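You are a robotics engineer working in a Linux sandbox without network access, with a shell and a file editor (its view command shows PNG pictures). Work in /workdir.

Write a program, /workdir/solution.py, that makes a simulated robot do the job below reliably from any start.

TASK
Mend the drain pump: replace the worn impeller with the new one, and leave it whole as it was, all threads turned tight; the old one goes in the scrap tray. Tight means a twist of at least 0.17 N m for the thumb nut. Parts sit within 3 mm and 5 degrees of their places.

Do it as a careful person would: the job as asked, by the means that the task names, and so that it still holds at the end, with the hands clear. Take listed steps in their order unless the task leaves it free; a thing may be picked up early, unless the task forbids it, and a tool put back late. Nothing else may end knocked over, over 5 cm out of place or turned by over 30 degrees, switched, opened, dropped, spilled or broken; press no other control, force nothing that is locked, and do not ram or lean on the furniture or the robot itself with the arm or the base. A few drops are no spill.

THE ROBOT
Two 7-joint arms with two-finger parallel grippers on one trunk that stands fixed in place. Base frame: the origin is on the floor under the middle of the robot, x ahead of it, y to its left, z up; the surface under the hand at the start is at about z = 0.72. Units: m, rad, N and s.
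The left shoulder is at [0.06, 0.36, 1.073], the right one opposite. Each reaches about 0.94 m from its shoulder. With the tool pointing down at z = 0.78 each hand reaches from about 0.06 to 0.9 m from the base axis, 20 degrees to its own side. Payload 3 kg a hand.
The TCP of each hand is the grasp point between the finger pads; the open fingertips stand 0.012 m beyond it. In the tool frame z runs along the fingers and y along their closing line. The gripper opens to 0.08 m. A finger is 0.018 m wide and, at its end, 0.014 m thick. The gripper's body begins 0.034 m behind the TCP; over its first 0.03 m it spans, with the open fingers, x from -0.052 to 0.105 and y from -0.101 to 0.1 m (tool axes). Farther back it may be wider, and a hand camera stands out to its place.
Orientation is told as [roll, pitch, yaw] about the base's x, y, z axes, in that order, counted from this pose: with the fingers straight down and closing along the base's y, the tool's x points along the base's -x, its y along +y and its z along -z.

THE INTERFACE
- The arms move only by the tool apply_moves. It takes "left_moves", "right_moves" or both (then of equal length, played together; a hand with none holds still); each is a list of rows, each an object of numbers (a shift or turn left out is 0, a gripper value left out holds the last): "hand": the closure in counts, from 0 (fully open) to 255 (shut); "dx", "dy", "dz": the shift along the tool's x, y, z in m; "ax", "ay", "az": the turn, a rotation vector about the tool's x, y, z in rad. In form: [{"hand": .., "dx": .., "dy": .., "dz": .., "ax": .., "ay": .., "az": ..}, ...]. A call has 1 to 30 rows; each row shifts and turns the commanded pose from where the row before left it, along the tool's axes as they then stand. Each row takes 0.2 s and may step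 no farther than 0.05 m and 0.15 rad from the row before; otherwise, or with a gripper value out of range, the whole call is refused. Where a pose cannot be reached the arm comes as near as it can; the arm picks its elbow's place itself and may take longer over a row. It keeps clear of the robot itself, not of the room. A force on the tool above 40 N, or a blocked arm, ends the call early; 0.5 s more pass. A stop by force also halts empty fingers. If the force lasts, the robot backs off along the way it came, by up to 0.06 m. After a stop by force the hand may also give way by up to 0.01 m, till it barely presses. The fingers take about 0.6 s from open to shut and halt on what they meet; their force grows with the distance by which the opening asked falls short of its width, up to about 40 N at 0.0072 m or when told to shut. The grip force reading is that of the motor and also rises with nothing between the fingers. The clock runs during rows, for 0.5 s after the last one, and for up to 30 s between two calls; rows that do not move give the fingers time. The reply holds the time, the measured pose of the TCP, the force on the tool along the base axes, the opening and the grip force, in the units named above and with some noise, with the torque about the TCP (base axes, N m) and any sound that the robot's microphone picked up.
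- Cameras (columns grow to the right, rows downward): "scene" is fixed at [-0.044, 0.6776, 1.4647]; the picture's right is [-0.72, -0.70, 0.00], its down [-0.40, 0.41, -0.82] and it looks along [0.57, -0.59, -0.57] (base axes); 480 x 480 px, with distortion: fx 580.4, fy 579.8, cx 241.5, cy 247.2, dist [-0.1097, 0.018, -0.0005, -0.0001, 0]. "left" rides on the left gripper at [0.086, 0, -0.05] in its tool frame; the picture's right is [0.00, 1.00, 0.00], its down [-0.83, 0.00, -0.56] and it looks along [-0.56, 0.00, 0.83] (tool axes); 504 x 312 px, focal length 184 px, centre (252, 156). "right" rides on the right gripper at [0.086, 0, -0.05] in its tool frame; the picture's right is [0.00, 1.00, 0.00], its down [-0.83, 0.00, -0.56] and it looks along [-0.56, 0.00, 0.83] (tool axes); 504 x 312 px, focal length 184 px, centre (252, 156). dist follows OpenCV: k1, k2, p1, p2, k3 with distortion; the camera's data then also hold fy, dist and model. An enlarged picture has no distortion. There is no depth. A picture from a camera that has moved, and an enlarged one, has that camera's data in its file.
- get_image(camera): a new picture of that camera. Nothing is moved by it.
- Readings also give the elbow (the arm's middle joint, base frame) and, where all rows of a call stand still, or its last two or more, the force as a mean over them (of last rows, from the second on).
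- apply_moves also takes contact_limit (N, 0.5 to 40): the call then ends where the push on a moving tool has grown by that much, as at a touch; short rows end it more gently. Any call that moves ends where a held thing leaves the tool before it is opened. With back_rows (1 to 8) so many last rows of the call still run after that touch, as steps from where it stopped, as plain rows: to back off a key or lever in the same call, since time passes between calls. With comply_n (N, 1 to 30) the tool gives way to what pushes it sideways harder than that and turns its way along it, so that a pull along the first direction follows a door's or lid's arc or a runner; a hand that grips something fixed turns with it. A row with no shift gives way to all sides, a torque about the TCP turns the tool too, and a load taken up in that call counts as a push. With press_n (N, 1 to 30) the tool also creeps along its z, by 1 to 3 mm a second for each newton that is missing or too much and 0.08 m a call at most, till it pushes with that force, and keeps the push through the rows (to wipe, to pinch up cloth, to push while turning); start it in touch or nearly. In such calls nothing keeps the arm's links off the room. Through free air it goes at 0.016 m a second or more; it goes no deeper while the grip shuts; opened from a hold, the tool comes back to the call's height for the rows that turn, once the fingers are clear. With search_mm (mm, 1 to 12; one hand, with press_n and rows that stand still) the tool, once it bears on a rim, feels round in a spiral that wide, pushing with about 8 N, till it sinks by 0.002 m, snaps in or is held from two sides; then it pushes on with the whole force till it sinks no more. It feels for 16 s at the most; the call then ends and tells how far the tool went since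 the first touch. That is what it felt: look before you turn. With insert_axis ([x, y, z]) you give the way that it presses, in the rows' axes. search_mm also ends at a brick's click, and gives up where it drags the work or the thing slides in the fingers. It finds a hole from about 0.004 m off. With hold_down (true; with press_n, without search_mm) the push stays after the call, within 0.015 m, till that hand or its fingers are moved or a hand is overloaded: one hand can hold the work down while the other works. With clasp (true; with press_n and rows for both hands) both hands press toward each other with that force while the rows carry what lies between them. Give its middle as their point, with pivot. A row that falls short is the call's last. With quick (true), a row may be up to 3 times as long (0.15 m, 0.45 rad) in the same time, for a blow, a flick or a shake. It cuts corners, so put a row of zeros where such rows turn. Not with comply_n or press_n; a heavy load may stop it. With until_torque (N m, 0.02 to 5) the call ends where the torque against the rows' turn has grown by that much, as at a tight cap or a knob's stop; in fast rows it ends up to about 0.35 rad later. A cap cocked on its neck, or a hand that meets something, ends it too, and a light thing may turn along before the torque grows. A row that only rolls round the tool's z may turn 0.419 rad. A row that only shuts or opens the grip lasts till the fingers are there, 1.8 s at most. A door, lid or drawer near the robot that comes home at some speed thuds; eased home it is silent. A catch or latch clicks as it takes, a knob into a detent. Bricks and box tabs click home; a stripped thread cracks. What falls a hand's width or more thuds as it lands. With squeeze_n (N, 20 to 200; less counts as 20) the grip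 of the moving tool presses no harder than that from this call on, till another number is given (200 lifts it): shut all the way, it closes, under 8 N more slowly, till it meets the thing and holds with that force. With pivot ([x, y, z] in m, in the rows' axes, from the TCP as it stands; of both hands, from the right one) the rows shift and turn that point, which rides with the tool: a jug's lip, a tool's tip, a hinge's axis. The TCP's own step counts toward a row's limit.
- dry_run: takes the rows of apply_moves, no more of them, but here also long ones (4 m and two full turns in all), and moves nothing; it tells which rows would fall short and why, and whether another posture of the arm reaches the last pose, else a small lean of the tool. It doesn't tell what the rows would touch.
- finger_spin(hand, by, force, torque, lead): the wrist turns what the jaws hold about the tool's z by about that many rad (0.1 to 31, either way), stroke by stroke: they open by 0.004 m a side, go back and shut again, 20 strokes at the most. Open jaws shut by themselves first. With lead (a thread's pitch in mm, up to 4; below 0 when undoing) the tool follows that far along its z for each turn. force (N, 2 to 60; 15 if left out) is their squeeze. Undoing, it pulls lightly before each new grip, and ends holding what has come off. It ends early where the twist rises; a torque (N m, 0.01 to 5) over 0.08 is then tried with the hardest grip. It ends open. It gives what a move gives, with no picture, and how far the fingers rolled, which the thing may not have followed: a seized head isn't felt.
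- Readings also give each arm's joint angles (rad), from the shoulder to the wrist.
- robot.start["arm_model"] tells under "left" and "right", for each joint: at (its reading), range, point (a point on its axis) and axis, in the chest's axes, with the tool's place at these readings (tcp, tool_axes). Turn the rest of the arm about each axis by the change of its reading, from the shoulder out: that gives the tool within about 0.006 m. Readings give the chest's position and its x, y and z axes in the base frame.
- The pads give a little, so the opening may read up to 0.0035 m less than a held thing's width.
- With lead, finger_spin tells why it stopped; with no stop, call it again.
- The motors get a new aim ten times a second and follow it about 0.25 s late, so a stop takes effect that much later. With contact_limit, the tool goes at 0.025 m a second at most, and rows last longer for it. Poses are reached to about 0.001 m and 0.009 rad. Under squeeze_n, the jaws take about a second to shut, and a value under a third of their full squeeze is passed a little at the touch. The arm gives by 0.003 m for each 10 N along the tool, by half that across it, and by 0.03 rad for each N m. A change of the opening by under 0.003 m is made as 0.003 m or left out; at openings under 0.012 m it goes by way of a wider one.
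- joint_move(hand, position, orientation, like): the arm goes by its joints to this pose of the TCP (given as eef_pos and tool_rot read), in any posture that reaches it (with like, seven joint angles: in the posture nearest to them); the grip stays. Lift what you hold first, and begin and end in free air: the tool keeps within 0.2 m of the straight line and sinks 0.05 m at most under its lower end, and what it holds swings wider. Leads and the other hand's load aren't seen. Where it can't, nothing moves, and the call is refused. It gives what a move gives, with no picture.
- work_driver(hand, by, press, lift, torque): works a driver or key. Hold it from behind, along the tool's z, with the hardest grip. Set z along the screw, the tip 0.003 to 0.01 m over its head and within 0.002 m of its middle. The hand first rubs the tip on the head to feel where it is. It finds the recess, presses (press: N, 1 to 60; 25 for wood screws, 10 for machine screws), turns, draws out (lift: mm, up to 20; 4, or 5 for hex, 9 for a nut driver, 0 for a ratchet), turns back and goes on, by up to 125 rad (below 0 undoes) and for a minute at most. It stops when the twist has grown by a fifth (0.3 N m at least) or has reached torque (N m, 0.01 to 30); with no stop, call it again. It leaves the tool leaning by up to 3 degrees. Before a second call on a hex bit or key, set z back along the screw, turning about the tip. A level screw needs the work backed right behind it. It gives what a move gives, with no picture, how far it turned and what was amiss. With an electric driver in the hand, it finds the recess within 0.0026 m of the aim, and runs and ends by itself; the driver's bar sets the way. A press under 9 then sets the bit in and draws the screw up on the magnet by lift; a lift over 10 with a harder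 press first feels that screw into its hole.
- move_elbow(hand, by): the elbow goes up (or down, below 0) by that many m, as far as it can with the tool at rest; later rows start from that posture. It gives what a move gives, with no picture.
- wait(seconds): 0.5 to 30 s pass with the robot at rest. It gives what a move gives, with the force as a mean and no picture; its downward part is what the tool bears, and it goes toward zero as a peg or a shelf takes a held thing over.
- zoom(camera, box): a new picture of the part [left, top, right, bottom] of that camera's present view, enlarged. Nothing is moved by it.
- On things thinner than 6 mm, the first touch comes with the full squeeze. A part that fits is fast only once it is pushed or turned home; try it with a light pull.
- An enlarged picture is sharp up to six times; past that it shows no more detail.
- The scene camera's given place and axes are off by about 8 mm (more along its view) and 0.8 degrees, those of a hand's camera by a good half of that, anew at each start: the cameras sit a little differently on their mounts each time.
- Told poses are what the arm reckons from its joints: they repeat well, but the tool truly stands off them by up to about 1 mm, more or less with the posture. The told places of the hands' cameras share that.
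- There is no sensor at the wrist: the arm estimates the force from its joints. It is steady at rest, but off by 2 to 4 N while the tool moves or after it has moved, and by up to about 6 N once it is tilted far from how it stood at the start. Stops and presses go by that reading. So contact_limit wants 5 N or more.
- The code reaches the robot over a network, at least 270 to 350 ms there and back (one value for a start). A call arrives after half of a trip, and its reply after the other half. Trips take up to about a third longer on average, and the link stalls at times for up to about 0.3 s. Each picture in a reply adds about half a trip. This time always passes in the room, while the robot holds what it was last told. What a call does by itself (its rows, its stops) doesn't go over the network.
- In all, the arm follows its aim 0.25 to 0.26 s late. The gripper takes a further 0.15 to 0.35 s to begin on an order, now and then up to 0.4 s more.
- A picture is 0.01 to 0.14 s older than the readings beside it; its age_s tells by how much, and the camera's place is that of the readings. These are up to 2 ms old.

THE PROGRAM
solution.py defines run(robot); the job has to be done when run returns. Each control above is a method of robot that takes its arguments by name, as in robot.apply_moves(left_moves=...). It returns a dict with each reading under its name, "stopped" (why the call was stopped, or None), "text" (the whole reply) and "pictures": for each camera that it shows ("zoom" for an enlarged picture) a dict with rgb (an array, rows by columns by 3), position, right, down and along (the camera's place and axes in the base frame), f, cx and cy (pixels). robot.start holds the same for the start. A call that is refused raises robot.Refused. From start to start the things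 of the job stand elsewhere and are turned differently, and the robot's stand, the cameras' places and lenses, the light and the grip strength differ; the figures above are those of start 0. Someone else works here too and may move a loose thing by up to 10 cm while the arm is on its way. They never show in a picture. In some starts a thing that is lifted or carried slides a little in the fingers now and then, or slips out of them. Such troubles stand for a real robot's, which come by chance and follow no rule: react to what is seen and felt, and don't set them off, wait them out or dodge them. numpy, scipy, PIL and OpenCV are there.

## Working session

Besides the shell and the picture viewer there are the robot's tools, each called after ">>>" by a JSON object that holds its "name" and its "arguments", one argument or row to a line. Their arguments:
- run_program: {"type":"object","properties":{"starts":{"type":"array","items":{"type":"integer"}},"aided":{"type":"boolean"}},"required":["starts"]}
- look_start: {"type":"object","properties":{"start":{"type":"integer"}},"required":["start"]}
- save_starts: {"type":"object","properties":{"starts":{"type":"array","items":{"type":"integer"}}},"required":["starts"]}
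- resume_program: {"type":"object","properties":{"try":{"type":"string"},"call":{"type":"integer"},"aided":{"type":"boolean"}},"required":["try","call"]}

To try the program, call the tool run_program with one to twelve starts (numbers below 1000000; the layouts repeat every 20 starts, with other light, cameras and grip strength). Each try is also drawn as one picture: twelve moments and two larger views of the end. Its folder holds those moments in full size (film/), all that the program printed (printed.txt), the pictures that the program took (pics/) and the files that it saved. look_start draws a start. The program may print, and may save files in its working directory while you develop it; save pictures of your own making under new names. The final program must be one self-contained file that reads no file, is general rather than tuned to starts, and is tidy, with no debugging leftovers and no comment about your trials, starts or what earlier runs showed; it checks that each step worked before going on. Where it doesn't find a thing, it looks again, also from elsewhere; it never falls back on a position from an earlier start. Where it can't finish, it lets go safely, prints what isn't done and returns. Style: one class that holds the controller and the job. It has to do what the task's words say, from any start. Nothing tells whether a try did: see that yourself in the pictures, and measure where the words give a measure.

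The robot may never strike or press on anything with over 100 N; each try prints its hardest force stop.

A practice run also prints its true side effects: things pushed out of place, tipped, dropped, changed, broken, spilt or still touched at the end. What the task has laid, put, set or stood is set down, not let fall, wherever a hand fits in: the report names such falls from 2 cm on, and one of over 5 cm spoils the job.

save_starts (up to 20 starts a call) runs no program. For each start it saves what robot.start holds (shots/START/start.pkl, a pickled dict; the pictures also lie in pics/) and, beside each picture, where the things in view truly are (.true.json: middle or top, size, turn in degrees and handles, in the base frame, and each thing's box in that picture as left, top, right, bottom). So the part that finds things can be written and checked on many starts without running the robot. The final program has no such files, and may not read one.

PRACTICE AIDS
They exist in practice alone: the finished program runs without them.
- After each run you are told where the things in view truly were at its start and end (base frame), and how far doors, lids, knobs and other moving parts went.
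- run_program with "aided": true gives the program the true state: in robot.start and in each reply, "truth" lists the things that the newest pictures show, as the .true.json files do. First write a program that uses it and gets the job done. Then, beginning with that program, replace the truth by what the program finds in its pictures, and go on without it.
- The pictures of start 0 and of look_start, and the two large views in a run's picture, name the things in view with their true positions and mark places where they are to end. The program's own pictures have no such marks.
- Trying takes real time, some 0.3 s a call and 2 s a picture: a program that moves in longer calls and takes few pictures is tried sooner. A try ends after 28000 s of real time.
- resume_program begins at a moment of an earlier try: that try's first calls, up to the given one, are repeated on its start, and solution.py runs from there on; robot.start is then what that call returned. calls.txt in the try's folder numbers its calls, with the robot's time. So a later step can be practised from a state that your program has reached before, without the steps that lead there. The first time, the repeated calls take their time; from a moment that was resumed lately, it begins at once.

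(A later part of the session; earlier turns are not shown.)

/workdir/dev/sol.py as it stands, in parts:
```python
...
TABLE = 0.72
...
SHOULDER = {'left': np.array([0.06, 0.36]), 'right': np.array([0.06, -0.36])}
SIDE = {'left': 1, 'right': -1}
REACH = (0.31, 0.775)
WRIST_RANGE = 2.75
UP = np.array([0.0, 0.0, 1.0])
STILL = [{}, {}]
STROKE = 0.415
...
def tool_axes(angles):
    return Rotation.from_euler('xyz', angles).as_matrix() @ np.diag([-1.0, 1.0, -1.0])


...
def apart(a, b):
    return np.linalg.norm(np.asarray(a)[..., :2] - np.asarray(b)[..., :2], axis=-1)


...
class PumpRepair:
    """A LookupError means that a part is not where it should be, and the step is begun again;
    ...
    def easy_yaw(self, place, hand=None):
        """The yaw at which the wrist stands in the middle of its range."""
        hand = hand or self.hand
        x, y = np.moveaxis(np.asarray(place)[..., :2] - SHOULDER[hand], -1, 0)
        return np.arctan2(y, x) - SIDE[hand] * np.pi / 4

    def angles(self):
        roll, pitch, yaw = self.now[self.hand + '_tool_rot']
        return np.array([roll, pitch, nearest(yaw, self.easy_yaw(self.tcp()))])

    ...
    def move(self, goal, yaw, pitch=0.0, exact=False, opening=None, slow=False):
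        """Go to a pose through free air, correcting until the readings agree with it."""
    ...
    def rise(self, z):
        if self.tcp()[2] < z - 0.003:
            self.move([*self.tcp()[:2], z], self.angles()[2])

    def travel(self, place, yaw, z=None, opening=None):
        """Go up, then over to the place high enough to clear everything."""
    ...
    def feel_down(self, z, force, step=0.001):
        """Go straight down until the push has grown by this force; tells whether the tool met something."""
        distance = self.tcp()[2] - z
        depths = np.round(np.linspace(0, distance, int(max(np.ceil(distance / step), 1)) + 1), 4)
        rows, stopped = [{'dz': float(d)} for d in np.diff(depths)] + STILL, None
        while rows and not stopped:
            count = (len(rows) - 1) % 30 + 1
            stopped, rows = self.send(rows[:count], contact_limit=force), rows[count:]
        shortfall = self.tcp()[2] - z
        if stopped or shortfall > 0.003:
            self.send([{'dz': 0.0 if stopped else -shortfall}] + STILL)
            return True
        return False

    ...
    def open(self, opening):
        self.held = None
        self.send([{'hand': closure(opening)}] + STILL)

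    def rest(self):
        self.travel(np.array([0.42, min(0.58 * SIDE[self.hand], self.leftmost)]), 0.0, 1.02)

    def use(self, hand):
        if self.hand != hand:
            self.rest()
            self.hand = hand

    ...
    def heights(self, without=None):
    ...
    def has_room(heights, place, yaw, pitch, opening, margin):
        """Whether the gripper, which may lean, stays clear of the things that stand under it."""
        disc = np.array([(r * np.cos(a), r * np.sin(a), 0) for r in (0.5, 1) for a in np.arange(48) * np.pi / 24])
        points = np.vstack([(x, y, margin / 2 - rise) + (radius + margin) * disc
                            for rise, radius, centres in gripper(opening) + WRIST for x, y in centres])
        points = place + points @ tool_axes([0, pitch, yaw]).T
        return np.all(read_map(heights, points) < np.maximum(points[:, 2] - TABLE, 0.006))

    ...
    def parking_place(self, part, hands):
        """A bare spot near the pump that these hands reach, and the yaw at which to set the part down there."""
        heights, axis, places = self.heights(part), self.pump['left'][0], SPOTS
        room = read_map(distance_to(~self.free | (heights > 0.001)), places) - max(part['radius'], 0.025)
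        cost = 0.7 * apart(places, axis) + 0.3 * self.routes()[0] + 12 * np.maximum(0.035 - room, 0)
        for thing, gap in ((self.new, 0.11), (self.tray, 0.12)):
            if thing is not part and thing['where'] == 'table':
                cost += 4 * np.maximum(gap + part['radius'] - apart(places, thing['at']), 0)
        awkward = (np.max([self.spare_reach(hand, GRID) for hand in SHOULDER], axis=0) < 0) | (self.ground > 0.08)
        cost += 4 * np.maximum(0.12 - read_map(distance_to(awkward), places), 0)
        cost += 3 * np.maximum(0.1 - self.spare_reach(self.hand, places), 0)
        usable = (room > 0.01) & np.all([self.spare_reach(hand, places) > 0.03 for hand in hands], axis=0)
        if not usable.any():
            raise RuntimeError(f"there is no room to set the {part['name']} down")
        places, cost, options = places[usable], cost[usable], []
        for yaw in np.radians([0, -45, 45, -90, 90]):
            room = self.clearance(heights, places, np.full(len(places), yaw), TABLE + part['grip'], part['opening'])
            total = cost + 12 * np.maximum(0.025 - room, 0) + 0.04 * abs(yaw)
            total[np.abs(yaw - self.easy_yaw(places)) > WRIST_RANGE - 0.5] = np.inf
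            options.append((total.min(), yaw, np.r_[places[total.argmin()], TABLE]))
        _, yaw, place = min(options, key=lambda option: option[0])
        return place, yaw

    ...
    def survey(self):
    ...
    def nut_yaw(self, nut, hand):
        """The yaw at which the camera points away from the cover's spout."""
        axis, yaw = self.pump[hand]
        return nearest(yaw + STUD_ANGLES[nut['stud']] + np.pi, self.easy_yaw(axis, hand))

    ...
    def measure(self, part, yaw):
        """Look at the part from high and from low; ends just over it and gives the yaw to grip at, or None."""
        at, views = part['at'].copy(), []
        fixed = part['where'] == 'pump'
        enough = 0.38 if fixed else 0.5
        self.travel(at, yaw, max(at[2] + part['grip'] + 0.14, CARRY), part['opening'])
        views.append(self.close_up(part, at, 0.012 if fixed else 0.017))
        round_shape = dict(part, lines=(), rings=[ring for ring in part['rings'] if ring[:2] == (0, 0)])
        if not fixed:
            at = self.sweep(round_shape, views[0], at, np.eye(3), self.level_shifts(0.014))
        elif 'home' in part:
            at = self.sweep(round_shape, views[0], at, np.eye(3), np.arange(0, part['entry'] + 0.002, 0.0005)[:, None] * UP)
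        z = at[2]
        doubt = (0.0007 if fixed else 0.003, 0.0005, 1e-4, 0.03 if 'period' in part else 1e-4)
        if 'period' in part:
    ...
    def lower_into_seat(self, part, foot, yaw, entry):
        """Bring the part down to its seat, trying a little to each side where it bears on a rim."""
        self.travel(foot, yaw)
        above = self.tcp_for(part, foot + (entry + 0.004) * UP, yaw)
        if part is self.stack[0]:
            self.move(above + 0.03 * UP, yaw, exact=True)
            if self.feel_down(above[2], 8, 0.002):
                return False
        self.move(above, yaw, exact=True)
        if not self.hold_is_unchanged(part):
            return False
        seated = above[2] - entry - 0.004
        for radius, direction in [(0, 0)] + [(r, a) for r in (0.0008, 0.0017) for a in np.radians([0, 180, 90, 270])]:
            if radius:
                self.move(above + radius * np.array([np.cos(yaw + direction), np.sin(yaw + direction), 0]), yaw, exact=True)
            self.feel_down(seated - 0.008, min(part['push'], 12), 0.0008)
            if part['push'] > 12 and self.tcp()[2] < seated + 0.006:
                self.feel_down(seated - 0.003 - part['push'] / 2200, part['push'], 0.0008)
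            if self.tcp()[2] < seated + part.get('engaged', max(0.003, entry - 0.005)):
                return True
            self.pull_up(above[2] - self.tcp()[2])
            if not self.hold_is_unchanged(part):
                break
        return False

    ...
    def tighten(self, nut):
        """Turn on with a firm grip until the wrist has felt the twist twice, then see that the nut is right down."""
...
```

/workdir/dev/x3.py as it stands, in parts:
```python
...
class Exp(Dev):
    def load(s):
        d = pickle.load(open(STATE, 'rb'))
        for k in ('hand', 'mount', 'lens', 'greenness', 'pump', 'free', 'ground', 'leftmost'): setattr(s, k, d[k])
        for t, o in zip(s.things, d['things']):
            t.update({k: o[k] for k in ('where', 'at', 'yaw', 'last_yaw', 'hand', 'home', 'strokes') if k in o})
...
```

>>> {"name": "resume_program", "arguments": {
  "try": "051_start208",
  "call": 692
}}

```text
start 208: the program ran to its end; ended at 2169 s after 3 calls; force stops 1, the hardest at 47 N; side effects: pump nut1 is still touched; picture: runs/052_start208/film.png
truly, at the start (base frame, m): new impeller middle [0.325, -0.006, 0.735], turned -73.0 degrees; yellow strainer middle [0.39, 0.18, 0.809], turned -90.0 degrees; grey pump cover middle [0.405, 0.18, 0.822], turned -90.0 degrees; thumb nut middle [0.45, 0.18, 0.801], turned -90.0 degrees; thumb nut middle [0.36, 0.232, 0.801], turned -90.0 degrees; thumb nut middle [0.36, 0.128, 0.801], turned -90.0 degrees; scrap tray top [0.422, -0.13, 0.724], turned -167.0 degrees; scrap tray middle [0.422, -0.13, 0.735], turned -167.0 degrees; pump leaflet middle [0.655, 0.194, 0.853], turned -91.0 degrees
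truly, at the end (base frame, m): wear plate middle [0.389, 0.18, 0.789], turned -85.0 degrees; grey pump cover middle [0.406, 0.181, 0.822], turned -90.0 degrees; thumb nut middle [0.45, 0.18, 0.801], turned -102.0 degrees; thumb nut middle [0.36, 0.232, 0.801], turned 11.0 degrees; thumb nut middle [0.36, 0.128, 0.801], turned -29.0 degrees; worn impeller middle [0.423, -0.126, 0.739], turned -106.0 degrees; scrap tray top [0.422, -0.13, 0.724], turned -167.0 degrees; pump leaflet middle [0.655, 0.194, 0.853], turned -91.0 degrees; scrap tray middle [0.422, -0.13, 0.735], turned -167.0 degrees
start t 2165.6 [0.3608, 0.2324, 0.8158] [0.004, 0.005, -0.426] F [0.4, 1.8, 1.9] w 0.0335 q [-0.658, 0.052, 0.99, 2.932, -0.257, 0.19, 0.157] elbow [0.1507, 0.3431, 1.386] | None
time: 2165.6
left_eef_pos: [0.3608, 0.2324, 0.8158]
left_tool_rot: [0.004, 0.005, -0.426]
left_contact_force: [0.4, 1.8, 1.9]
left_mean force: [0.44, 1.77, 1.95]
left_wrist_torque: [-0.23, -0.1, 0.22]
left_width: 0.0335
left_gripper_force: 0.1
left_joint angles: [-0.658, 0.052, 0.99, 2.932, -0.257, 0.19, 0.157]
left_elbow: [0.1507, 0.3431, 1.386]
right_eef_pos: [0.4198, -0.5793, 1.0196]
right_tool_rot: [0.002, 0.002, 0.0]
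right_contact_force: [-2.1, -1.3, -0.6]
right_mean force: [-2.08, -1.19, -0.63]
right_wrist_torque: [0.05, -0.27, -0.11]
right_width: 0.0373
right_gripper_force: 0.0
right_joint angles: [-0.831, -0.325, 0.279, 2.548, 0.113, 0.913, -0.635]
right_elbow: [0.059, -0.3261, 1.398]
left joints allow a turn about the tool's z of: [1.745, -1.92]
chest position: [-0.0, 0.0, 1.0731]
chest axes: [[1.0, 0.0, 0.0], [0.0, 1.0, 0.0], [0.0, 0.0, 1.0]]
spin t 2167.9 [0.3606, 0.232, 0.816] [0.003, 0.012, -0.428] F [-5.8, 4.8, 12.4] w 0.0238 q [-0.668, 0.054, 1.004, 2.929, -0.248, 0.202, 0.15] elbow [0.1507, 0.3431, 1.386] | the force on the tool passed its limit at 47 N (the readings are from after the stop); the commanded pose is now the measured one
time: 2167.9
left_eef_pos: [0.3606, 0.232, 0.816]
left_tool_rot: [0.003, 0.012, -0.428]
left_contact_force: [-5.8, 4.8, 12.4]
left_mean force: [-0.83, 1.75, 6.47]
left_wrist_torque: [-0.35, 0.21, 0.25]
left_width: 0.0238
left_gripper_force: 36.6
left_joint angles: [-0.668, 0.054, 1.004, 2.929, -0.248, 0.202, 0.15]
left_elbow: [0.1507, 0.3431, 1.386]
right_eef_pos: [0.4196, -0.5793, 1.0197]
right_tool_rot: [0.002, 0.002, 0.0]
right_contact_force: [-1.7, -1.3, -0.3]
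right_mean force: [-1.68, -1.23, -0.64]
right_wrist_torque: [0.03, -0.28, -0.22]
right_width: 0.0373
right_gripper_force: 0.2
right_joint angles: [-0.831, -0.325, 0.279, 2.548, 0.113, 0.913, -0.635]
right_elbow: [0.059, -0.3261, 1.398]
chest position: [-0.0002, 0.0, 1.0731]
chest axes: [[1.0, 0.0, 0.0002], [0.0, 1.0, 0.0], [-0.0002, 0.0, 1.0]]
stops so far: 1, the hardest at 47 N
stopped: the force on the tool passed its limit at 47 N (the readings are from after the stop); the commanded pose is now the measured one
fingers rolled: 0.0
strokes: 0
```

```bash
cd /workdir; cp dev/sol.py solution.py; cat > dev/kin.py <<'E'
import pickle,numpy as np
from scipy.spatial.transform import Rotation as R
np.set_printoptions(precision=3,suppress=True,linewidth=200)
S=pickle.load(open('/workdir/shots/0/start.pkl','rb'))
def fk(h,q):
    m=S['arm_model'][h]; A=np.eye(3); t=np.zeros(3); ax=[];pt=[]
    for i in range(7):
        a=np.array(m['axis'][i]); p=np.array(m['point'][i]); a=a/np.linalg.norm(a)
        ax.append(A@a); pt.append(A@p+t)
        Ri=R.from_rotvec(a*(q[i]-m['at'][i])).as_matrix()
        t=t+A@(p-Ri@p); A=A@Ri
    tcp=A@np.array(m['tcp'])+t
    J=np.array([np.r_[np.cross(a,tcp-p),a] for a,p in zip(ax,pt)]).T
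    return tcp+[0,0,1.073],A@np.array(m['tool_axes']).T,J,np.array(pt)+[0,0,1.073]
def gain(h,q):
    J=fk(h,q)[2]; P=np.linalg.pinv(J.T)
    return np.linalg.norm(P[:3],2), np.linalg.svd(J)[1][-1]
if __name__=='__main__':
  for q in ([-0.658,0.052,0.99,2.932,-0.257,0.19,0.157],[-0.64,-0.24,1.09,2.97,0.66,0.36,-1.86],[-1.82,0.37,1.82,2.94,-0.92,0.46,-0.79],[-1.94,0.28,1.98,2.96,-0.73,0.39,-0.92],[-1.44,0.32,1.61,2.88,-0.9,0.42,-0.63],[0.56,-0.59,-0.37,2.96,-0.3,0.77,-0.57],[-0.05,-0.28,0.01,2.28,0,1.14,-0.04],[-1.2,0.64,1.35,2.6,-1.09,0.72,-2.7],[0.06,0.34,0,2.61,0.01,0.19,0.05],[0.0,0.03,0.37,2.86,-0.02,0.26,0.39]):
    print(q,fk('left',q)[0],gain('left',q))
E
python3 dev/kin.py
```

```text
[-0.658, 0.052, 0.99, 2.932, -0.257, 0.19, 0.157] [0.361 0.232 0.816] (np.float64(55.56197505261144), np.float64(0.017869596188275612))
[-0.64, -0.24, 1.09, 2.97, 0.66, 0.36, -1.86] [0.358 0.281 0.844] (np.float64(15.711736116429424), np.float64(0.06311711114331504))
[-1.82, 0.37, 1.82, 2.94, -0.92, 0.46, -0.79] [0.36  0.281 0.847] (np.float64(15.415078723414911), np.float64(0.06479924810960772))
[-1.94, 0.28, 1.98, 2.96, -0.73, 0.39, -0.92] [0.36  0.282 0.846] (np.float64(15.463569516923263), np.float64(0.06431812132276757))
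[-1.44, 0.32, 1.61, 2.88, -0.9, 0.42, -0.63] [0.363 0.232 0.837] (np.float64(20.262413991912098), np.float64(0.04934120302278939))
[0.56, -0.59, -0.37, 2.96, -0.3, 0.77, -0.57] [0.357 0.283 0.947] (np.float64(6.734263073168239), np.float64(0.14843098757887194))
[-0.05, -0.28, 0.01, 2.28, 0, 1.14, -0.04] [0.523 0.379 1.108] (np.float64(4.474416835820735), np.float64(0.21517574948034998))
[-1.2, 0.64, 1.35, 2.6, -1.09, 0.72, -2.7] [0.45  0.233 0.843] (np.float64(8.899655723410334), np.float64(0.112117818332341))
[0.06, 0.34, 0, 2.61, 0.01, 0.19, 0.05] [0.485 0.335 0.775] (np.float64(4.481518243344756), np.float64(0.20444384611890085))
[0.0, 0.03, 0.37, 2.86, -0.02, 0.26, 0.39] [0.389 0.229 0.828] (np.float64(10.428304582796647), np.float64(0.08823215157113719))
```

```bash
cd /workdir/dev; cat > k2.py <<'E'
from kin import *
from scipy.optimize import least_squares
import sol
def ik(h,p,yaw,q3,q0):
    T=sol.tool_axes([0,0,yaw])
    def f(q):
        t,A,_,_=fk(h,q); return np.r_[t-p,0.3*R.from_matrix(A@T.T).as_rotvec(),q[2]-q3]
    r=least_squares(f,q0); return r.x,r.cost
for p in ([0.36,0.282,0.8155],[0.36,0.232,0.8155],[0.36,0.182,0.8155],[0.39,0.23,0.81]):
    print(p)
    for q3 in (-0.9,-0.6,-0.3,0,0.3,0.6,0.9,1.2):
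        q,c=ik('left',np.array(p),-1.05,q3,[0.3-q3,0.05,q3,2.9,0,0.2,-0.7]); print('  ',q,'%.0e gain %.1f s %.3f'%(c,*gain('left',q)))
# wander of joint interpolation
for a in ([-2.59,0.63,2.1,2.51,-0.63,1.08,-0.06],[2.6,0.65,-2.03,2.72,0.76,0.91,-0.06],[2.29,1.33,-1.88,2.63,1.18,1.5,-0.36],[-1.2,0.64,1.35,2.6,-1.09,0.72,-2.7]):
    a=np.array(a); t,A,_,_=fk('left',a); yaw=np.arctan2(-A[1,0],-A[0,0]); t[2]=1.08
    a,c=ik('left',t,yaw,a[2],a)
    b,c2=ik('left',t,yaw,0,[0,-0.3,0,2.4,0,1.1,a[6]])
    P=np.array([fk('left',a+(b-a)*s)[0]-t for s in np.linspace(0,1,21)])
    print(t,a,b,'%.0e %.0e'%(c,c2),P.min(0),P.max(0))
E
python3 k2.py; cd ..; grep -h -E "^    travel right" runs/041_*/log.txt | sed -E 's/.* q \[(.*)\].*/\1/' | awk -F, '{print int($3*4+100.5)/4-25}' | sort -n | uniq -c | tr '\n' ';'; echo; grep -h -E "^    travel left" runs/041_*/log.txt | sed -E 's/.* q \[(.*)\].*/\1/' | awk -F, '{print int($3*4+100.5)/4-25}' | sort -n | uniq -c | tr '\n' ';'
```

```text
[0.36, 0.282, 0.8155]
   [ 1.146 -0.005 -0.9    2.99  -0.027  0.154 -0.777] 7e-19 gain 52.3 s 0.019
   [ 0.85  -0.004 -0.6    2.99  -0.015  0.154 -0.786] 3e-21 gain 29.4 s 0.033
   [ 0.552 -0.004 -0.3    2.991 -0.007  0.154 -0.791] 1e-21 gain 14.6 s 0.061
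   [ 0.254 -0.003 -0.     2.991  0.     0.154 -0.796] 2e-21 gain 6.7 s 0.115
   [-0.044 -0.004  0.3    2.991  0.007  0.154 -0.801] 1e-21 gain 14.6 s 0.061
   [-0.341 -0.004  0.6    2.991  0.016  0.154 -0.806] 1e-20 gain 29.4 s 0.033
   [-0.637 -0.006  0.9    2.991  0.029  0.154 -0.815] 3e-29 gain 52.3 s 0.019
   [-0.929 -0.009  1.2    2.99   0.056  0.155 -0.834] 4e-19 gain 99.0 s 0.010
[0.36, 0.232, 0.8155]
   [ 1.364  0.047 -0.9    2.938  0.211  0.178 -0.793] 1e-27 gain 49.0 s 0.020
   [ 1.035  0.033 -0.6    2.941  0.109  0.174 -0.723] 2e-17 gain 27.3 s 0.035
   [ 0.717  0.028 -0.3    2.942  0.049  0.173 -0.681] 1e-18 gain 13.5 s 0.066
   [ 0.403  0.027  0.     2.942  0.     0.172 -0.647] 2e-20 gain 6.2 s 0.128
   [ 0.089  0.028  0.3    2.942 -0.048  0.173 -0.613] 6e-18 gain 13.5 s 0.066
   [-0.228  0.033  0.6    2.941 -0.109  0.174 -0.571] 2e-16 gain 27.3 s 0.035
   [-0.557  0.047  0.9    2.938 -0.21   0.178 -0.501] 5e-25 gain 49.1 s 0.020
   [-0.957  0.125  1.2    2.914 -0.573  0.216 -0.247] 2e-23 gain 52.7 s 0.019
[0.36, 0.182, 0.8155]
   [ 1.556  0.129 -0.9    2.855  0.462  0.229 -0.841] 2e-16 gain 30.9 s 0.032
   [ 1.2    0.087 -0.6    2.868  0.241  0.207 -0.685] 3e-22 gain 21.7 s 0.045
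   [ 0.864  0.072 -0.3    2.873  0.108  0.201 -0.59 ] 7e-27 gain 11.5 s 0.078
   [ 0.535  0.069  0.     2.874  0.     0.199 -0.515] 3e-29 gain 5.7 s 0.147
   [ 0.207  0.072  0.3    2.873 -0.107  0.201 -0.439] 2e-25 gain 11.5 s 0.078
   [-0.129  0.087  0.6    2.869 -0.241  0.207 -0.345] 8e-23 gain 21.7 s 0.045
   [-0.485  0.129  0.9    2.855 -0.461  0.229 -0.189] 4e-20 gain 30.9 s 0.032
   [-0.895  0.325  1.2    2.798 -0.957  0.373  0.16 ] 7e-22 gain 19.7 s 0.050
[0.39, 0.23, 0.81]
   [ 1.442  0.202 -0.9    2.814  0.672  0.255 -1.153] 4e-23 gain 23.5 s 0.042
   [ 1.072  0.132 -0.6    2.84   0.374  0.206 -0.94 ] 2e-27 gain 20.5 s 0.047
   [ 0.719  0.108 -0.3    2.85   0.169  0.191 -0.795] 2e-18 gain 11.9 s 0.076
   [ 0.375  0.102 -0.     2.853  0.     0.187 -0.675] 5e-21 gain 5.5 s 0.146
   [ 0.031  0.108  0.3    2.85  -0.169  0.191 -0.555] 3e-18 gain 11.9 s 0.076
   [-0.321  0.132  0.6    2.84  -0.373  0.206 -0.41 ] 2e-16 gain 20.5 s 0.047
   [-0.692  0.202  0.9    2.814 -0.671  0.255 -0.197] 2e-18 gain 23.5 s 0.042
   [-1.082  0.458  1.2    2.752 -1.134  0.472  0.118] 9e-18 gain 13.8 s 0.072
[0.419 0.581 1.08 ] [-2.437  0.881  2.1    2.397 -0.748  1.365  0.064] [-0.55  -0.389  0.     2.454  0.     1.076 -0.55 ] 1e-27 7e-17 [-0.044 -0.062 -0.199] [ 0.007  0.003 -0.   ]
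[0.388 0.181 1.08 ] [ 2.211  1.296 -2.042  2.454  0.997  1.646 -0.334] [ 0.5   -0.548  0.     2.584  0.     1.105  0.497] 6e-04 6e-18 [-0.077 -0.01  -0.233] [ 0.022  0.094 -0.   ]
[0.391 0.181 1.08 ] [ 2.177  1.112 -1.906  2.385  0.937  1.489 -0.24 ] [ 0.495 -0.54  -0.     2.578  0.     1.103  0.5  ] 3e-03 4e-18 [-0.053 -0.023 -0.227] [ 0.043  0.055 -0.   ]
[0.45  0.233 1.08 ] [-1.215 -0.795  1.33   2.223  0.73   1.371 -4.023] [ 0.314 -0.427  0.     2.488  0.     1.081 -3.451] 4e-03 3e-24 [ 0.    -0.025 -0.042] [0.059 0.001 0.065]
      1 -0.75;     11 -0.5;     14 -0.25;     11 0;     27 0.25;     24 0.5;     16 0.75;      7 1;      1 1.25;      2 2;
      2 -2;      4 -1.75;      5 -1.5;      5 -1.25;      5 -1;     11 -0.75;     13 -0.5;     33 -0.25;     96 0;    106 0.25;     69 0.5;     49 0.75;     23 1;     13 1.25;      3 1.5;      5 1.75;     19 2;      5 2.25;
```

```bash
cd /workdir; python3 - <<'E'
s=open('dev/sol.py').read()
def rep(a,b):
    global s
    assert s.count(a)==1,(s.count(a),a); s=s.replace(a,b)
rep('''    def rest(self):
''','''    def ease_arm(self, place):
        """Bring the elbow back over the line from the shoulder to the hand before working at this place.

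        With the elbow swung aside, the arm reckons forces badly near the shoulder and runs into its joints' ends.
        """
        shoulder, side = SHOULDER[self.hand], SIDE[self.hand]
        allowed = np.interp(apart([place, self.pump[self.hand][0]], shoulder).min(), (0.42, 0.6), (0.25, 1.2))
        if abs(self.now[self.hand + '_joint angles'][2]) < allowed:
            return
        bearing = -side * 0.35
        ahead = shoulder + 0.55 * np.array([np.cos(bearing), np.sin(bearing)])
        self.rise(1.02)
        self.move([*ahead, 1.07], self.easy_yaw(ahead))
        self.now = self.robot.move_elbow(hand=self.hand, by=0.3)
        try:
            self.now = self.robot.joint_move(hand=self.hand, position=self.tcp().tolist(),
                                             orientation=self.now[self.hand + '_tool_rot'], like=EASY_JOINTS)
        except self.robot.Refused:
            print(f'The {self.hand} arm keeps its posture.')

    def rest(self):
''')
rep('''WRIST_RANGE = 2.75
''','''WRIST_RANGE = 2.75
EASY_JOINTS = [0.35, 0.0, 0.0, 2.1, 0.0, 1.0, -0.79]
''')
rep('''        enough = 0.38 if fixed else 0.5
''','''        enough = 0.38 if fixed else 0.5
        self.ease_arm(at)
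''')
rep('''> 0.003:
            self.travel(foot, yaw, opening=nut['opening'])
''','''> 0.003:
            self.ease_arm(foot)
            self.travel(foot, yaw, opening=nut['opening'])
''')
rep('''        for thing, gap in ((self.new, 0.11), (self.tray, 0.12)):
''','''        cost += 2.5 * np.maximum(0.18 - apart(places, axis), 0)
        for thing, gap in ((self.new, 0.11), (self.tray, 0.12)):
''')
open('dev/sol.py','w').write(s)
E
cat > dev/x8.py <<'E'


def run(robot):
    s = PumpRepair(robot)
    class P:
        Refused = robot.Refused
        def __getattr__(self, name):
            def call(**k):
                t = s.now['time']; r = getattr(robot, name)(**k); h = s.hand
                if s.loud and (name not in ('apply_moves', 'zoom', 'get_image') or r['time'] - t > 5 or r['stopped']):
                    print(name[:8], '%.0f' % (r['time'] - t), np.round(r[h + '_eef_pos'], 3), np.round(r[h + '_joint angles'], 2), (r['stopped'] or '')[:50])
                return r
            return call
    s.robot = P(); s.loud = False
    s.survey(); s.loud = True
    s.use('left')
    n1, n2 = s.nuts[:2]
    for n in (n1, n2):
        yaw = s.measure(n, s.nut_yaw(n, 'left')); n['home'] = (np.r_[n['at'][:2], TABLE + n['seat']], yaw)
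    print('--- wind')
    s.travel(n1['at'], n1['home'][1] - 0.62, 0.845); s.travel(np.array([0.49, 0.38, 0]), 0.0, 0.9); s.travel(n2['at'], -1.6, 0.85); s.rest()
    print('--- tighten'); s.tighten(n2); print('--- tighten 1'); s.tighten(n1); print('--- ease'); s.ease_arm(n2['at'])
    s.use('right')
    try:
        s.now = s.robot.joint_move(hand='right', position=[0.57, -0.17, 1.07], orientation=[0, 0, 1.1], like=[-1.7, 0.3, 2.0, 2.1, -0.3, 1.0, -0.79])
    except robot.Refused as e: print(e)
    s.ease_arm(n2['at'])
E
cat dev/sol.py dev/x8.py > solution.py
```

```text
(no output)
```

>>> {"name": "resume_program", "arguments": {
  "try": "051_start202",
  "call": 1
}}

```text
start 202: the program crashed; ended at 99 s after 39 calls; force stops 0; side effects: none; picture: runs/053_start202/film.png
truly, at the start (base frame, m): new impeller middle [0.501, 0.249, 0.735], turned 116.0 degrees; yellow strainer middle [0.39, 0.23, 0.809], turned -90.0 degrees; grey pump cover middle [0.405, 0.23, 0.822], turned -90.0 degrees; thumb nut middle [0.45, 0.23, 0.801], turned -90.0 degrees; thumb nut middle [0.36, 0.282, 0.801], turned -90.0 degrees; thumb nut middle [0.36, 0.178, 0.801], turned -90.0 degrees; scrap tray top [0.395, 0.032, 0.724], turned -113.0 degrees; scrap tray middle [0.395, 0.032, 0.735], turned -113.0 degrees; pump leaflet middle [0.74, 0.217, 0.853], turned -98.0 degrees
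truly, at the end (base frame, m): new impeller middle [0.501, 0.249, 0.735], turned 116.0 degrees; yellow strainer middle [0.39, 0.23, 0.809], turned -90.0 degrees; grey pump cover middle [0.405, 0.23, 0.822], turned -90.0 degrees; thumb nut middle [0.45, 0.23, 0.801], turned -90.0 degrees; thumb nut middle [0.36, 0.282, 0.801], turned -90.0 degrees; thumb nut middle [0.36, 0.178, 0.801], turned -90.0 degrees; scrap tray top [0.395, 0.032, 0.724], turned -113.0 degrees; scrap tray middle [0.395, 0.032, 0.735], turned -113.0 degrees; pump leaflet middle [0.74, 0.217, 0.853], turned -98.0 degrees
apply_mo 7 [ 0.42  -0.58   1.021] [-0.57 -0.31  0.02  2.55  0.    0.91 -0.55] 
apply_mo 16 [0.451 0.23  0.95 ] [ 0.2  -0.21  0.13  2.66  0.04  0.69 -2.84] 
Traceback (most recent call last):
  File "solution.py", line 1301, in run
    yaw = s.measure(n, s.nut_yaw(n, 'left')); n['home'] = (np.r_[n['at'][:2], TABLE + n['seat']], yaw)
  File "solution.py", line 775, in measure
    views.append(self.close_up(part, at, 0.012 if fixed else 0.017))
                 ~~~~~~~~~~~~~^^^^^^^^^^^^^^^^^^^^^^^^^^^^^^^^^^^^^
  File "solution.py", line 404, in close_up
    return self.view(self.robot.zoom(camera=self.hand, box=box)['pictures']['zoom'])
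                     ~~~~~~~~~~~~~~~^^^^^^^^^^^^^^^^^^^^^^^^^^^
  File "solution.py", line 1292, in call
    if s.loud and (name not in ('apply_moves', 'zoom', 'get_image') or r['time'] - t > 5 or r['stopped']):
                                                                       ~^^^^^^^^
KeyError: 'time'
```

```bash
cd /workdir; cp dev/sol.py solution.py
```

```text
(no output)
```

```bash
cd /workdir; sed -i "s/if s.loud and (name not in ('apply_moves', 'zoom', 'get_image') or/if s.loud and 'time' in r and name not in ('zoom', 'get_image') and (name != 'apply_moves' or/" dev/x8.py; cat dev/sol.py dev/x8.py > solution.py
```

```text
(no output)
```

>>> {"name": "resume_program", "arguments": {
  "try": "051_start202",
  "call": 1
}}

```text
start 202: the program ran to its end; ended at 406 s after 144 calls; force stops 0; side effects: none; picture: runs/054_start202/film.png
truly, at the start (base frame, m): new impeller middle [0.501, 0.249, 0.735], turned 116.0 degrees; yellow strainer middle [0.39, 0.23, 0.809], turned -90.0 degrees; grey pump cover middle [0.405, 0.23, 0.822], turned -90.0 degrees; thumb nut middle [0.45, 0.23, 0.801], turned -90.0 degrees; thumb nut middle [0.36, 0.282, 0.801], turned -90.0 degrees; thumb nut middle [0.36, 0.178, 0.801], turned -90.0 degrees; scrap tray top [0.395, 0.032, 0.724], turned -113.0 degrees; scrap tray middle [0.395, 0.032, 0.735], turned -113.0 degrees; pump leaflet middle [0.74, 0.217, 0.853], turned -98.0 degrees
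truly, at the end (base frame, m): new impeller middle [0.501, 0.249, 0.735], turned 116.0 degrees; yellow strainer middle [0.39, 0.23, 0.809], turned -90.0 degrees; grey pump cover middle [0.405, 0.23, 0.822], turned -90.0 degrees; thumb nut middle [0.45, 0.23, 0.801], turned -150.0 degrees; thumb nut middle [0.36, 0.282, 0.801], turned 159.0 degrees; thumb nut middle [0.36, 0.178, 0.801], turned -90.0 degrees; scrap tray top [0.395, 0.032, 0.724], turned -113.0 degrees; scrap tray middle [0.395, 0.032, 0.735], turned -113.0 degrees
apply_mo 7 [ 0.422 -0.58   1.022] [-0.58 -0.31  0.03  2.54  0.01  0.91 -0.56] 
apply_mo 16 [0.451 0.231 0.948] [ 0.21 -0.21  0.12  2.66  0.03  0.69 -2.84] 
apply_mo 6 [0.45  0.23  0.835] [ 0.2   0.12  0.11  2.69 -0.04  0.34 -2.8 ] 
apply_mo 6 [0.36  0.282 0.835] [-0.16 -0.1   0.48  3.    0.21  0.24 -0.94] 
--- wind
apply_mo 5 [0.45  0.23  0.901] [ 0.26 -0.09  0.06  2.69  0.02  0.53 -3.46] 
apply_mo 7 [0.489 0.38  0.901] [-0.09 -0.04  0.04  2.63 -0.    0.55 -0.04] 
--- tighten
apply_mo 14 [0.361 0.282 0.901] [ 0.14 -0.39  0.15  3.    0.11  0.53 -0.87] 
apply_mo 10 [0.36  0.283 0.816] [ 0.11 -0.01  0.14  2.99 -0.02  0.16 -1.4 ] 
finger_s 13 [0.36  0.282 0.816] [ 0.11 -0.    0.15  2.99  0.01  0.16 -0.37] the twist at the wrist rose to the torque asked fo
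apply_mo 10 [0.36  0.282 0.816] [ 0.12 -0.    0.14  2.99 -0.    0.16 -1.42] 
finger_s 14 [0.36  0.282 0.816] [ 0.12 -0.01  0.13  2.99  0.01  0.16 -0.46] the twist at the wrist rose to the torque asked fo
--- tighten 1
apply_mo 10 [0.45  0.23  0.815] [ 0.32  0.18 -0.    2.68  0.01  0.27 -3.46] 
finger_s 14 [0.45  0.23  0.815] [ 0.49  0.18 -0.15  2.68  0.1   0.28 -2.63] the twist at the wrist rose to the torque asked fo
apply_mo 10 [0.45  0.23  0.815] [ 0.31  0.18  0.01  2.68  0.    0.28 -3.45] 
finger_s 13 [0.45  0.23  0.815] [ 0.54  0.18 -0.19  2.68  0.13  0.28 -2.33] the twist at the wrist rose to the torque asked fo
--- ease
apply_mo 6 [0.422 0.58  1.02 ] [-0.38 -0.32 -0.16  2.55 -0.07  0.9  -0.49] 
joint_mo 4 [ 0.57 -0.17  1.07] [-1.43  0.04  1.79  2.08 -0.04  1.06 -0.71] 
move_elb 1 [ 0.576 -0.171  1.07 ] [-1.43 -0.05  1.77  2.06  0.06  1.08 -0.82] 
joint_mo 4 [ 0.576 -0.171  1.07 ] [-0.12  0.01  0.47  2.06 -0.01  1.07 -0.78]
```

```bash
cd /workdir; cp dev/sol.py solution.py
```

```text
(no output)
```

```bash
cd /workdir; cat > dev/x8.py <<'E'


def run(robot):
    s = PumpRepair(robot); s.hand = 'left'
    def show(tag):
        print(tag, np.round(s.tcp(), 4), np.round(s.now['left_joint angles'], 2), s.now['stopped'] or '')
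    def elbow(by):
        s.now = robot.move_elbow(hand='left', by=by); show('  elbow %+.2f' % by)
    def jm(like):
        try:
            s.now = robot.joint_move(hand='left', position=s.tcp().tolist(), orientation=s.now['left_tool_rot'], like=like); show('  jm %s' % like[:3])
        except robot.Refused as e: print('  refused', e)
    P = [0.367, 0.40]
    s.move([*P, 1.0], -0.66); show('hover')
    elbow(-0.05); s.move([*P, 0.845], -0.66); show('down'); elbow(0.3); elbow(0.3)
    elbow(-0.01); elbow(0.3)
    s.move([*P, 0.87], -0.66); show('0.87'); elbow(-0.01); elbow(0.3)
    s.move([*P, 0.845], -0.66); show('0.845')
    jm([-1.0, -0.15, 0.9, 3.0, 0.3, 0.3, -1.2]); jm([-0.13, -0.12, 0.0, 3.0, 0.0, 0.26, -0.79]); jm([-0.13, -0.12, 0.0, 3.0, 0.0, 0.26, -0.79])
    s.move([*P, 0.95], -0.66); show('0.95'); elbow(0.3)
    for place, yaw in (([0.5, 0.45], 0.0), ([0.3, 0.62], 0.0), ([0.56, 0.36], 1.0)):
        s.move([*place, 0.95], yaw); show('pick'); elbow(0.3)
        s.move([*place, 0.78], yaw); show(' low'); s.move([*place, 0.845], yaw)
        s.held = dict(width=0); s.move([*P, 0.845], -1.3); s.held = None; show(' carried'); elbow(0.3)
        s.move([*P, 0.8155], -1.3); show(' seat')
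        s.move([*P, 0.95], -1.3)
    s.move([0.577, 0.17, 1.07], -1.135); show('ahead')
    for like in ([-1.7, 0.3, 2.0, 2.1, -0.3, 1.0, -0.79], [2.3, 0.3, -2.0, 2.1, 0.3, 1.0, -0.79]):
        jm(like); s.move([0.42, 0.45, 1.02], 0.0); show('wound'); s.move([0.577, 0.17, 1.07], -1.135); show('ahead'); jm(EASY_JOINTS); jm(EASY_JOINTS)
    jm([-1.7, 0.3, 2.0, 2.1, -0.3, 1.0, -0.79]); s.move([0.42, 0.36, 1.07], -0.78); show('wound'); jm([0, -0.5, 0, 2.6, 0, 1.0, -0.79])
E
cat dev/sol.py dev/x8.py > solution.py
```

```text
(no output)
```

>>> {"name": "resume_program", "arguments": {
  "try": "051_start202",
  "call": 1
}}

```text
start 202: the program ran to its end; ended at 160 s after 54 calls; force stops 0; side effects: none; picture: runs/055_start202/film.png
truly, at the start (base frame, m): new impeller middle [0.501, 0.249, 0.735], turned 116.0 degrees; yellow strainer middle [0.39, 0.23, 0.809], turned -90.0 degrees; grey pump cover middle [0.405, 0.23, 0.822], turned -90.0 degrees; thumb nut middle [0.45, 0.23, 0.801], turned -90.0 degrees; thumb nut middle [0.36, 0.282, 0.801], turned -90.0 degrees; thumb nut middle [0.36, 0.178, 0.801], turned -90.0 degrees; scrap tray top [0.395, 0.032, 0.724], turned -113.0 degrees; scrap tray middle [0.395, 0.032, 0.735], turned -113.0 degrees; pump leaflet middle [0.74, 0.217, 0.853], turned -98.0 degrees
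truly, at the end (base frame, m): new impeller middle [0.501, 0.249, 0.735], turned 116.0 degrees; grey pump cover middle [0.405, 0.23, 0.822], turned -90.0 degrees; thumb nut middle [0.45, 0.23, 0.801], turned -90.0 degrees; thumb nut middle [0.36, 0.282, 0.801], turned -90.0 degrees; thumb nut middle [0.36, 0.178, 0.801], turned -90.0 degrees; scrap tray top [0.395, 0.032, 0.724], turned -113.0 degrees; scrap tray middle [0.395, 0.032, 0.735], turned -113.0 degrees; pump leaflet middle [0.74, 0.217, 0.853], turned -98.0 degrees
.01  2.54  0.01  0.7  -0.21] 
  elbow +0.30 [0.5006 0.4499 0.9494] [-0.22 -0.1   0.01  2.54  0.01  0.7  -0.21] 
 low [0.4987 0.4499 0.7802] [-0.21  0.36  0.    2.54 -0.01  0.24 -0.19] 
 carried [0.3669 0.3994 0.8452] [-0.17 -0.15  0.05  3.01  0.04  0.28 -1.45] 
  elbow +0.30 [0.3669 0.3994 0.8451] [-0.17 -0.15  0.05  3.01  0.04  0.28 -1.45] 
 seat [0.3668 0.4001 0.8154] [-0.19 -0.    0.06  2.99 -0.01  0.16 -1.42] 
pick [0.3001 0.6199 0.9486] [-0.76 -0.39 -0.07  2.83 -0.04  0.7  -0.8 ] 
  elbow +0.30 [0.3001 0.6198 0.9487] [-0.76 -0.39 -0.07  2.83 -0.04  0.7  -0.8 ] 
 low [0.3002 0.6199 0.7797] [-0.8   0.23 -0.01  2.83  0.06  0.09 -0.88] 
 carried [0.3673 0.4002 0.8449] [-0.24 -0.15  0.13  3.01  0.06  0.28 -1.46] 
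  elbow +0.30 [0.3673 0.4002 0.8449] [-0.24 -0.15  0.13  3.01  0.06  0.28 -1.46] 
 seat [0.3672 0.3998 0.8163] [-0.25 -0.01  0.12  2.99  0.03  0.16 -1.45] 
pick [0.5604 0.3599 0.9504] [-0.52  0.04  0.52  2.37 -0.04  0.74  1.02] 
  elbow +0.30 [0.5604 0.3599 0.9504] [-0.52  0.04  0.52  2.37 -0.04  0.74  1.02] 
 low [0.5601 0.3604 0.7796] [-0.42  0.48  0.35  2.35 -0.46  0.36  1.33] 
 carried [0.367  0.4001 0.8448] [-0.7  -0.18  0.68  2.99  0.39  0.3  -1.7 ] 
  elbow +0.30 [0.367  0.4001 0.8447] [-0.7  -0.18  0.68  2.99  0.39  0.3  -1.7 ] 
 seat [0.3671 0.4003 0.8154] [-0.87 -0.    0.74  2.99  0.01  0.15 -1.44] 
ahead [0.5779 0.1716 1.071 ] [-0.84  0.02  1.19  2.06 -0.02  1.07 -0.77] 
  jm [-1.7, 0.3, 2.0] [0.5775 0.1714 1.0711] [-1.4  -0.04  1.74  2.06  0.06  1.07 -0.82] 
wound [0.4206 0.4507 1.0206] [-2.46  0.75  2.24  2.65 -0.64  1.12  0.26] 
ahead [0.5769 0.17   1.0702] [-1.38 -0.05  1.72  2.06  0.06  1.07 -0.82] 
  jm [0.35, 0.0, 0.0] [0.5769 0.1702 1.0701] [ 0.    0.01  0.35  2.06 -0.    1.07 -0.78] 
  jm [0.35, 0.0, 0.0] [0.5769 0.1699 1.0702] [-0.    0.01  0.36  2.06 -0.    1.07 -0.78] 
  jm [2.3, 0.3, -2.0] [0.5769 0.1695 1.0706] [ 2.06 -0.07 -1.69  2.06 -0.08  1.07 -0.72] 
wound [0.4199 0.4504 1.0189] [ 2.08  0.67 -2.35  2.67  0.54  1.05 -0.68] 
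ahead [0.5771 0.1692 1.069 ] [ 2.09 -0.12 -1.7   2.05 -0.13  1.09 -0.68] 
  jm [0.35, 0.0, 0.0] [0.5771 0.1692 1.069 ] [ 0.98  0.02 -0.62  2.05  0.    1.08 -0.78] 
  jm [0.35, 0.0, 0.0] [0.5771 0.169  1.069 ] [ 0.98  0.02 -0.62  2.05  0.    1.08 -0.78] 
  jm [-1.7, 0.3, 2.0] [0.5768 0.1689 1.0692] [-1.43 -0.08  1.76  2.05  0.07  1.08 -0.84] 
wound [0.4198 0.3593 1.0691] [-2.2   0.88  2.32  2.6  -0.62  1.29 -0.24] 
  jm [0, -0.5, 0] [0.42   0.3592 1.069 ] [ 0.01 -0.59 -0.    2.64 -0.    1.09 -0.78]
```

```bash
cd /workdir; cp dev/sol.py solution.py
```

```text
(no output)
```

```bash
cd /workdir; head -24 runs/055_start202/printed.txt; awk '{t=$2; d=t-p; p=t; if ($4=="joint_move") printf "%s:%.1f ", $1, d}' runs/055_start202/calls.txt
```

```text
hover [0.3663 0.4001 1.0001] [-0.14 -0.69  0.01  2.89  0.01  0.94 -0.8 ] 
  elbow -0.05 [0.3664 0.4002 1.    ] [ 0.57 -0.87 -0.73  2.86 -0.61  1.1  -0.3 ] 
down [0.3678 0.4001 0.8454] [ 0.81 -0.27 -1.15  2.96 -0.71  0.37 -0.32] 
  elbow +0.30 [0.3677 0.4002 0.8453] [ 0.63 -0.21 -0.92  2.98 -0.52  0.33 -0.45] 
  elbow +0.30 [0.3677 0.4002 0.8454] [ 0.05 -0.15 -0.21  3.   -0.09  0.28 -0.74] 
  elbow -0.01 [0.3679 0.4    0.845 ] [ 0.64 -0.21 -0.93  2.98 -0.52  0.33 -0.45] 
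  elbow +0.30 [0.3679 0.4001 0.8452] [ 0.11 -0.15 -0.28  3.   -0.13  0.28 -0.71] 
0.87 [0.3664 0.3997 0.8704] [ 0.02 -0.27 -0.18  3.01 -0.14  0.4  -0.69] 
  elbow -0.01 [0.3669 0.3997 0.8702] [ 0.37 -0.3  -0.63  2.99 -0.46  0.44 -0.48] 
  elbow +0.30 [0.3666 0.3995 0.8703] [ 0.03 -0.27 -0.2   3.01 -0.16  0.4  -0.68] 
0.845 [0.3675 0.4001 0.8447] [ 0.06 -0.15 -0.22  3.   -0.12  0.29 -0.71] 
  jm [-1.0, -0.15, 0.9] [0.368  0.4003 0.8446] [-0.83 -0.19  0.83  2.98  0.44  0.33 -1.08] 
  jm [-0.13, -0.12, 0.0] [0.3682 0.4    0.845 ] [-0.13 -0.14  0.    3.   -0.02  0.3  -0.77] 
  jm [-0.13, -0.12, 0.0] [0.3683 0.4    0.8451] [-0.13 -0.14  0.    3.   -0.01  0.3  -0.78] 
0.95 [0.3663 0.3999 0.9503] [-0.1  -0.56 -0.04  2.96 -0.03  0.75 -0.76] 
  elbow +0.30 [0.3663 0.3999 0.9503] [-0.1  -0.56 -0.04  2.96 -0.03  0.75 -0.76] 
pick [0.5008 0.4499 0.9494] [-0.22 -0.1   0.01  2.54  0.01  0.7  -0.21] 
  elbow +0.30 [0.5006 0.4499 0.9494] [-0.22 -0.1   0.01  2.54  0.01  0.7  -0.21] 
 low [0.4987 0.4499 0.7802] [-0.21  0.36  0.    2.54 -0.01  0.24 -0.19] 
 carried [0.3669 0.3994 0.8452] [-0.17 -0.15  0.05  3.01  0.04  0.28 -1.45] 
  elbow +0.30 [0.3669 0.3994 0.8451] [-0.17 -0.15  0.05  3.01  0.04  0.28 -1.45] 
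 seat [0.3668 0.4001 0.8154] [-0.19 -0.    0.06  2.99 -0.01  0.16 -1.42] 
pick [0.3001 0.6199 0.9486] [-0.76 -0.39 -0.07  2.83 -0.04  0.7  -0.8 ] 
  elbow +0.30 [0.3001 0.6198 0.9487] [-0.76 -0.39 -0.07  2.83 -0.04  0.7  -0.8 ] 
13:2.7 14:2.5 15:1.2 43:1.9 46:3.9 47:1.6 48:4.4 51:3.8 52:2.1 53:5.0 55:5.0 
```

```bash
cd /workdir; python3 - <<'E'
import re
s=open('dev/sol.py').read()
def rep(a,b):
    global s
    assert s.count(a)==1,(s.count(a),a); s=s.replace(a,b)
i=s.index('    def ease_arm'); j=s.index('    def rest(self)')
s=s[:i]+'''    def elbow_is_out(self, distance):
        """Whether the elbow is swung too far aside for work at this distance from the shoulder."""
        return abs(self.now[self.hand + '_joint angles'][2]) > np.interp(distance, (0.33, 0.42), (0.3, 1.2))

    def centre_elbow(self):
        side, (x, y) = SIDE[self.hand], self.tcp()[:2] - SHOULDER[self.hand]
        bearing, elbow = np.arctan2(y, x), self.now[self.hand + '_joint angles'][3]
        like = [-side * bearing, -0.5, 0.0, elbow, 0.0, 3.65 - elbow, side * (self.angles()[2] - bearing)]
        try:
            self.now = self.robot.joint_move(hand=self.hand, position=self.tcp().tolist(), like=list(map(float, like)),
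                                             orientation=self.now[self.hand + '_tool_rot'])
        except self.robot.Refused:
            print(f'The {self.hand} arm keeps its posture.')

    def approach(self, place, yaw, z=None, opening=None):
        """Travel to a place of work and arrive with the elbow over the line from the shoulder to the hand.

        With the elbow swung aside, the arm runs into its joints' ends, and near the shoulder it reckons forces badly.
        """
        shoulder = SHOULDER[self.hand]
        if not self.held and self.elbow_is_out(apart(self.pump[self.hand][0], shoulder) - 0.03):
            self.travel(shoulder + [0.36, 0], 0.0, 1.07)
            self.centre_elbow()
        self.travel(place, yaw, z, opening)
        if apart(place, shoulder) < 0.4 and self.elbow_is_out(apart(place, shoulder)):
            arrival = self.tcp()
            self.rise(0.95)
            self.centre_elbow()
            self.move(arrival, yaw)

'''+s[j:]
rep("EASY_JOINTS = [0.35, 0.0, 0.0, 2.1, 0.0, 1.0, -0.79]\n","")
rep("        self.ease_arm(at)\n        self.travel(at, yaw, max(","        self.approach(at, yaw, max(")
rep("            self.ease_arm(foot)\n            self.travel(foot, yaw, opening","            self.approach(foot, yaw, opening")
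rep("        self.travel(foot, yaw)\n        above =","        self.approach(foot, yaw)\n        above =")
open('dev/sol.py','w').write(s)
E
cd dev; cat > k3.py <<'E'
from sol import *
import time
class R: start={}; 
s=PumpRepair(R); s.hand='left'; s.pump['left']=(np.array([0.44,0.08,0.72]),0.0)
for t,p in zip(s.nuts+s.stack[:3],[(0.557,-0.038),(0.461,0.25),(0.315,0.046),(0.584,0.31),(0.519,-0.11),(0.377,0.226)]): t.update(where='table',at=np.r_[p,0.72])
s.tray.update(where='table',at=np.array([0.377,-0.092,0.72]))
cap=s.stack[3]
for nut in (1,0):
  if not nut: s.nuts[2]['where']='hand'
  H=s.heights(cap); goal=np.array([0.372,0.081,0.7375]); easy=s.easy_yaw(goal)
  for margin in (0.007,0.002):
    for up,off in ((0,0),(0,0.005),(0,-0.005),(0.003,0),(0.003,0.005),(0.003,-0.005)):
      r={}
      for p in (-0.42,-0.3,-0.2,0,0.25,0.35,0.45,0.55,0.65,0.84):
        ys=[int(np.degrees(y)) for y in easy+np.linspace(-2.4,2.4,49) if s.has_room(H,goal+up*UP+off*np.array([np.cos(y),np.sin(y),0]),y,p,0.0263,margin)]
        if ys: r[p]=(len(ys),ys[0],ys[-1])
      print(nut,margin,up,off,r)
E
python3 k3.py
```

```text
1 0.007 0 0 {}
1 0.007 0 0.005 {}
1 0.007 0 -0.005 {}
1 0.007 0.003 0 {}
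1 0.007 0.003 0.005 {}
1 0.007 0.003 -0.005 {}
1 0.002 0 0 {}
1 0.002 0 0.005 {}
1 0.002 0 -0.005 {}
1 0.002 0.003 0 {}
1 0.002 0.003 0.005 {}
1 0.002 0.003 -0.005 {}
0 0.007 0 0 {}
0 0.007 0 0.005 {}
0 0.007 0 -0.005 {}
0 0.007 0.003 0 {}
0 0.007 0.003 0.005 {}
0 0.007 0.003 -0.005 {}
0 0.002 0 0 {}
0 0.002 0 0.005 {}
0 0.002 0 -0.005 {}
0 0.002 0.003 0 {}
0 0.002 0.003 0.005 {}
0 0.002 0.003 -0.005 {}
```

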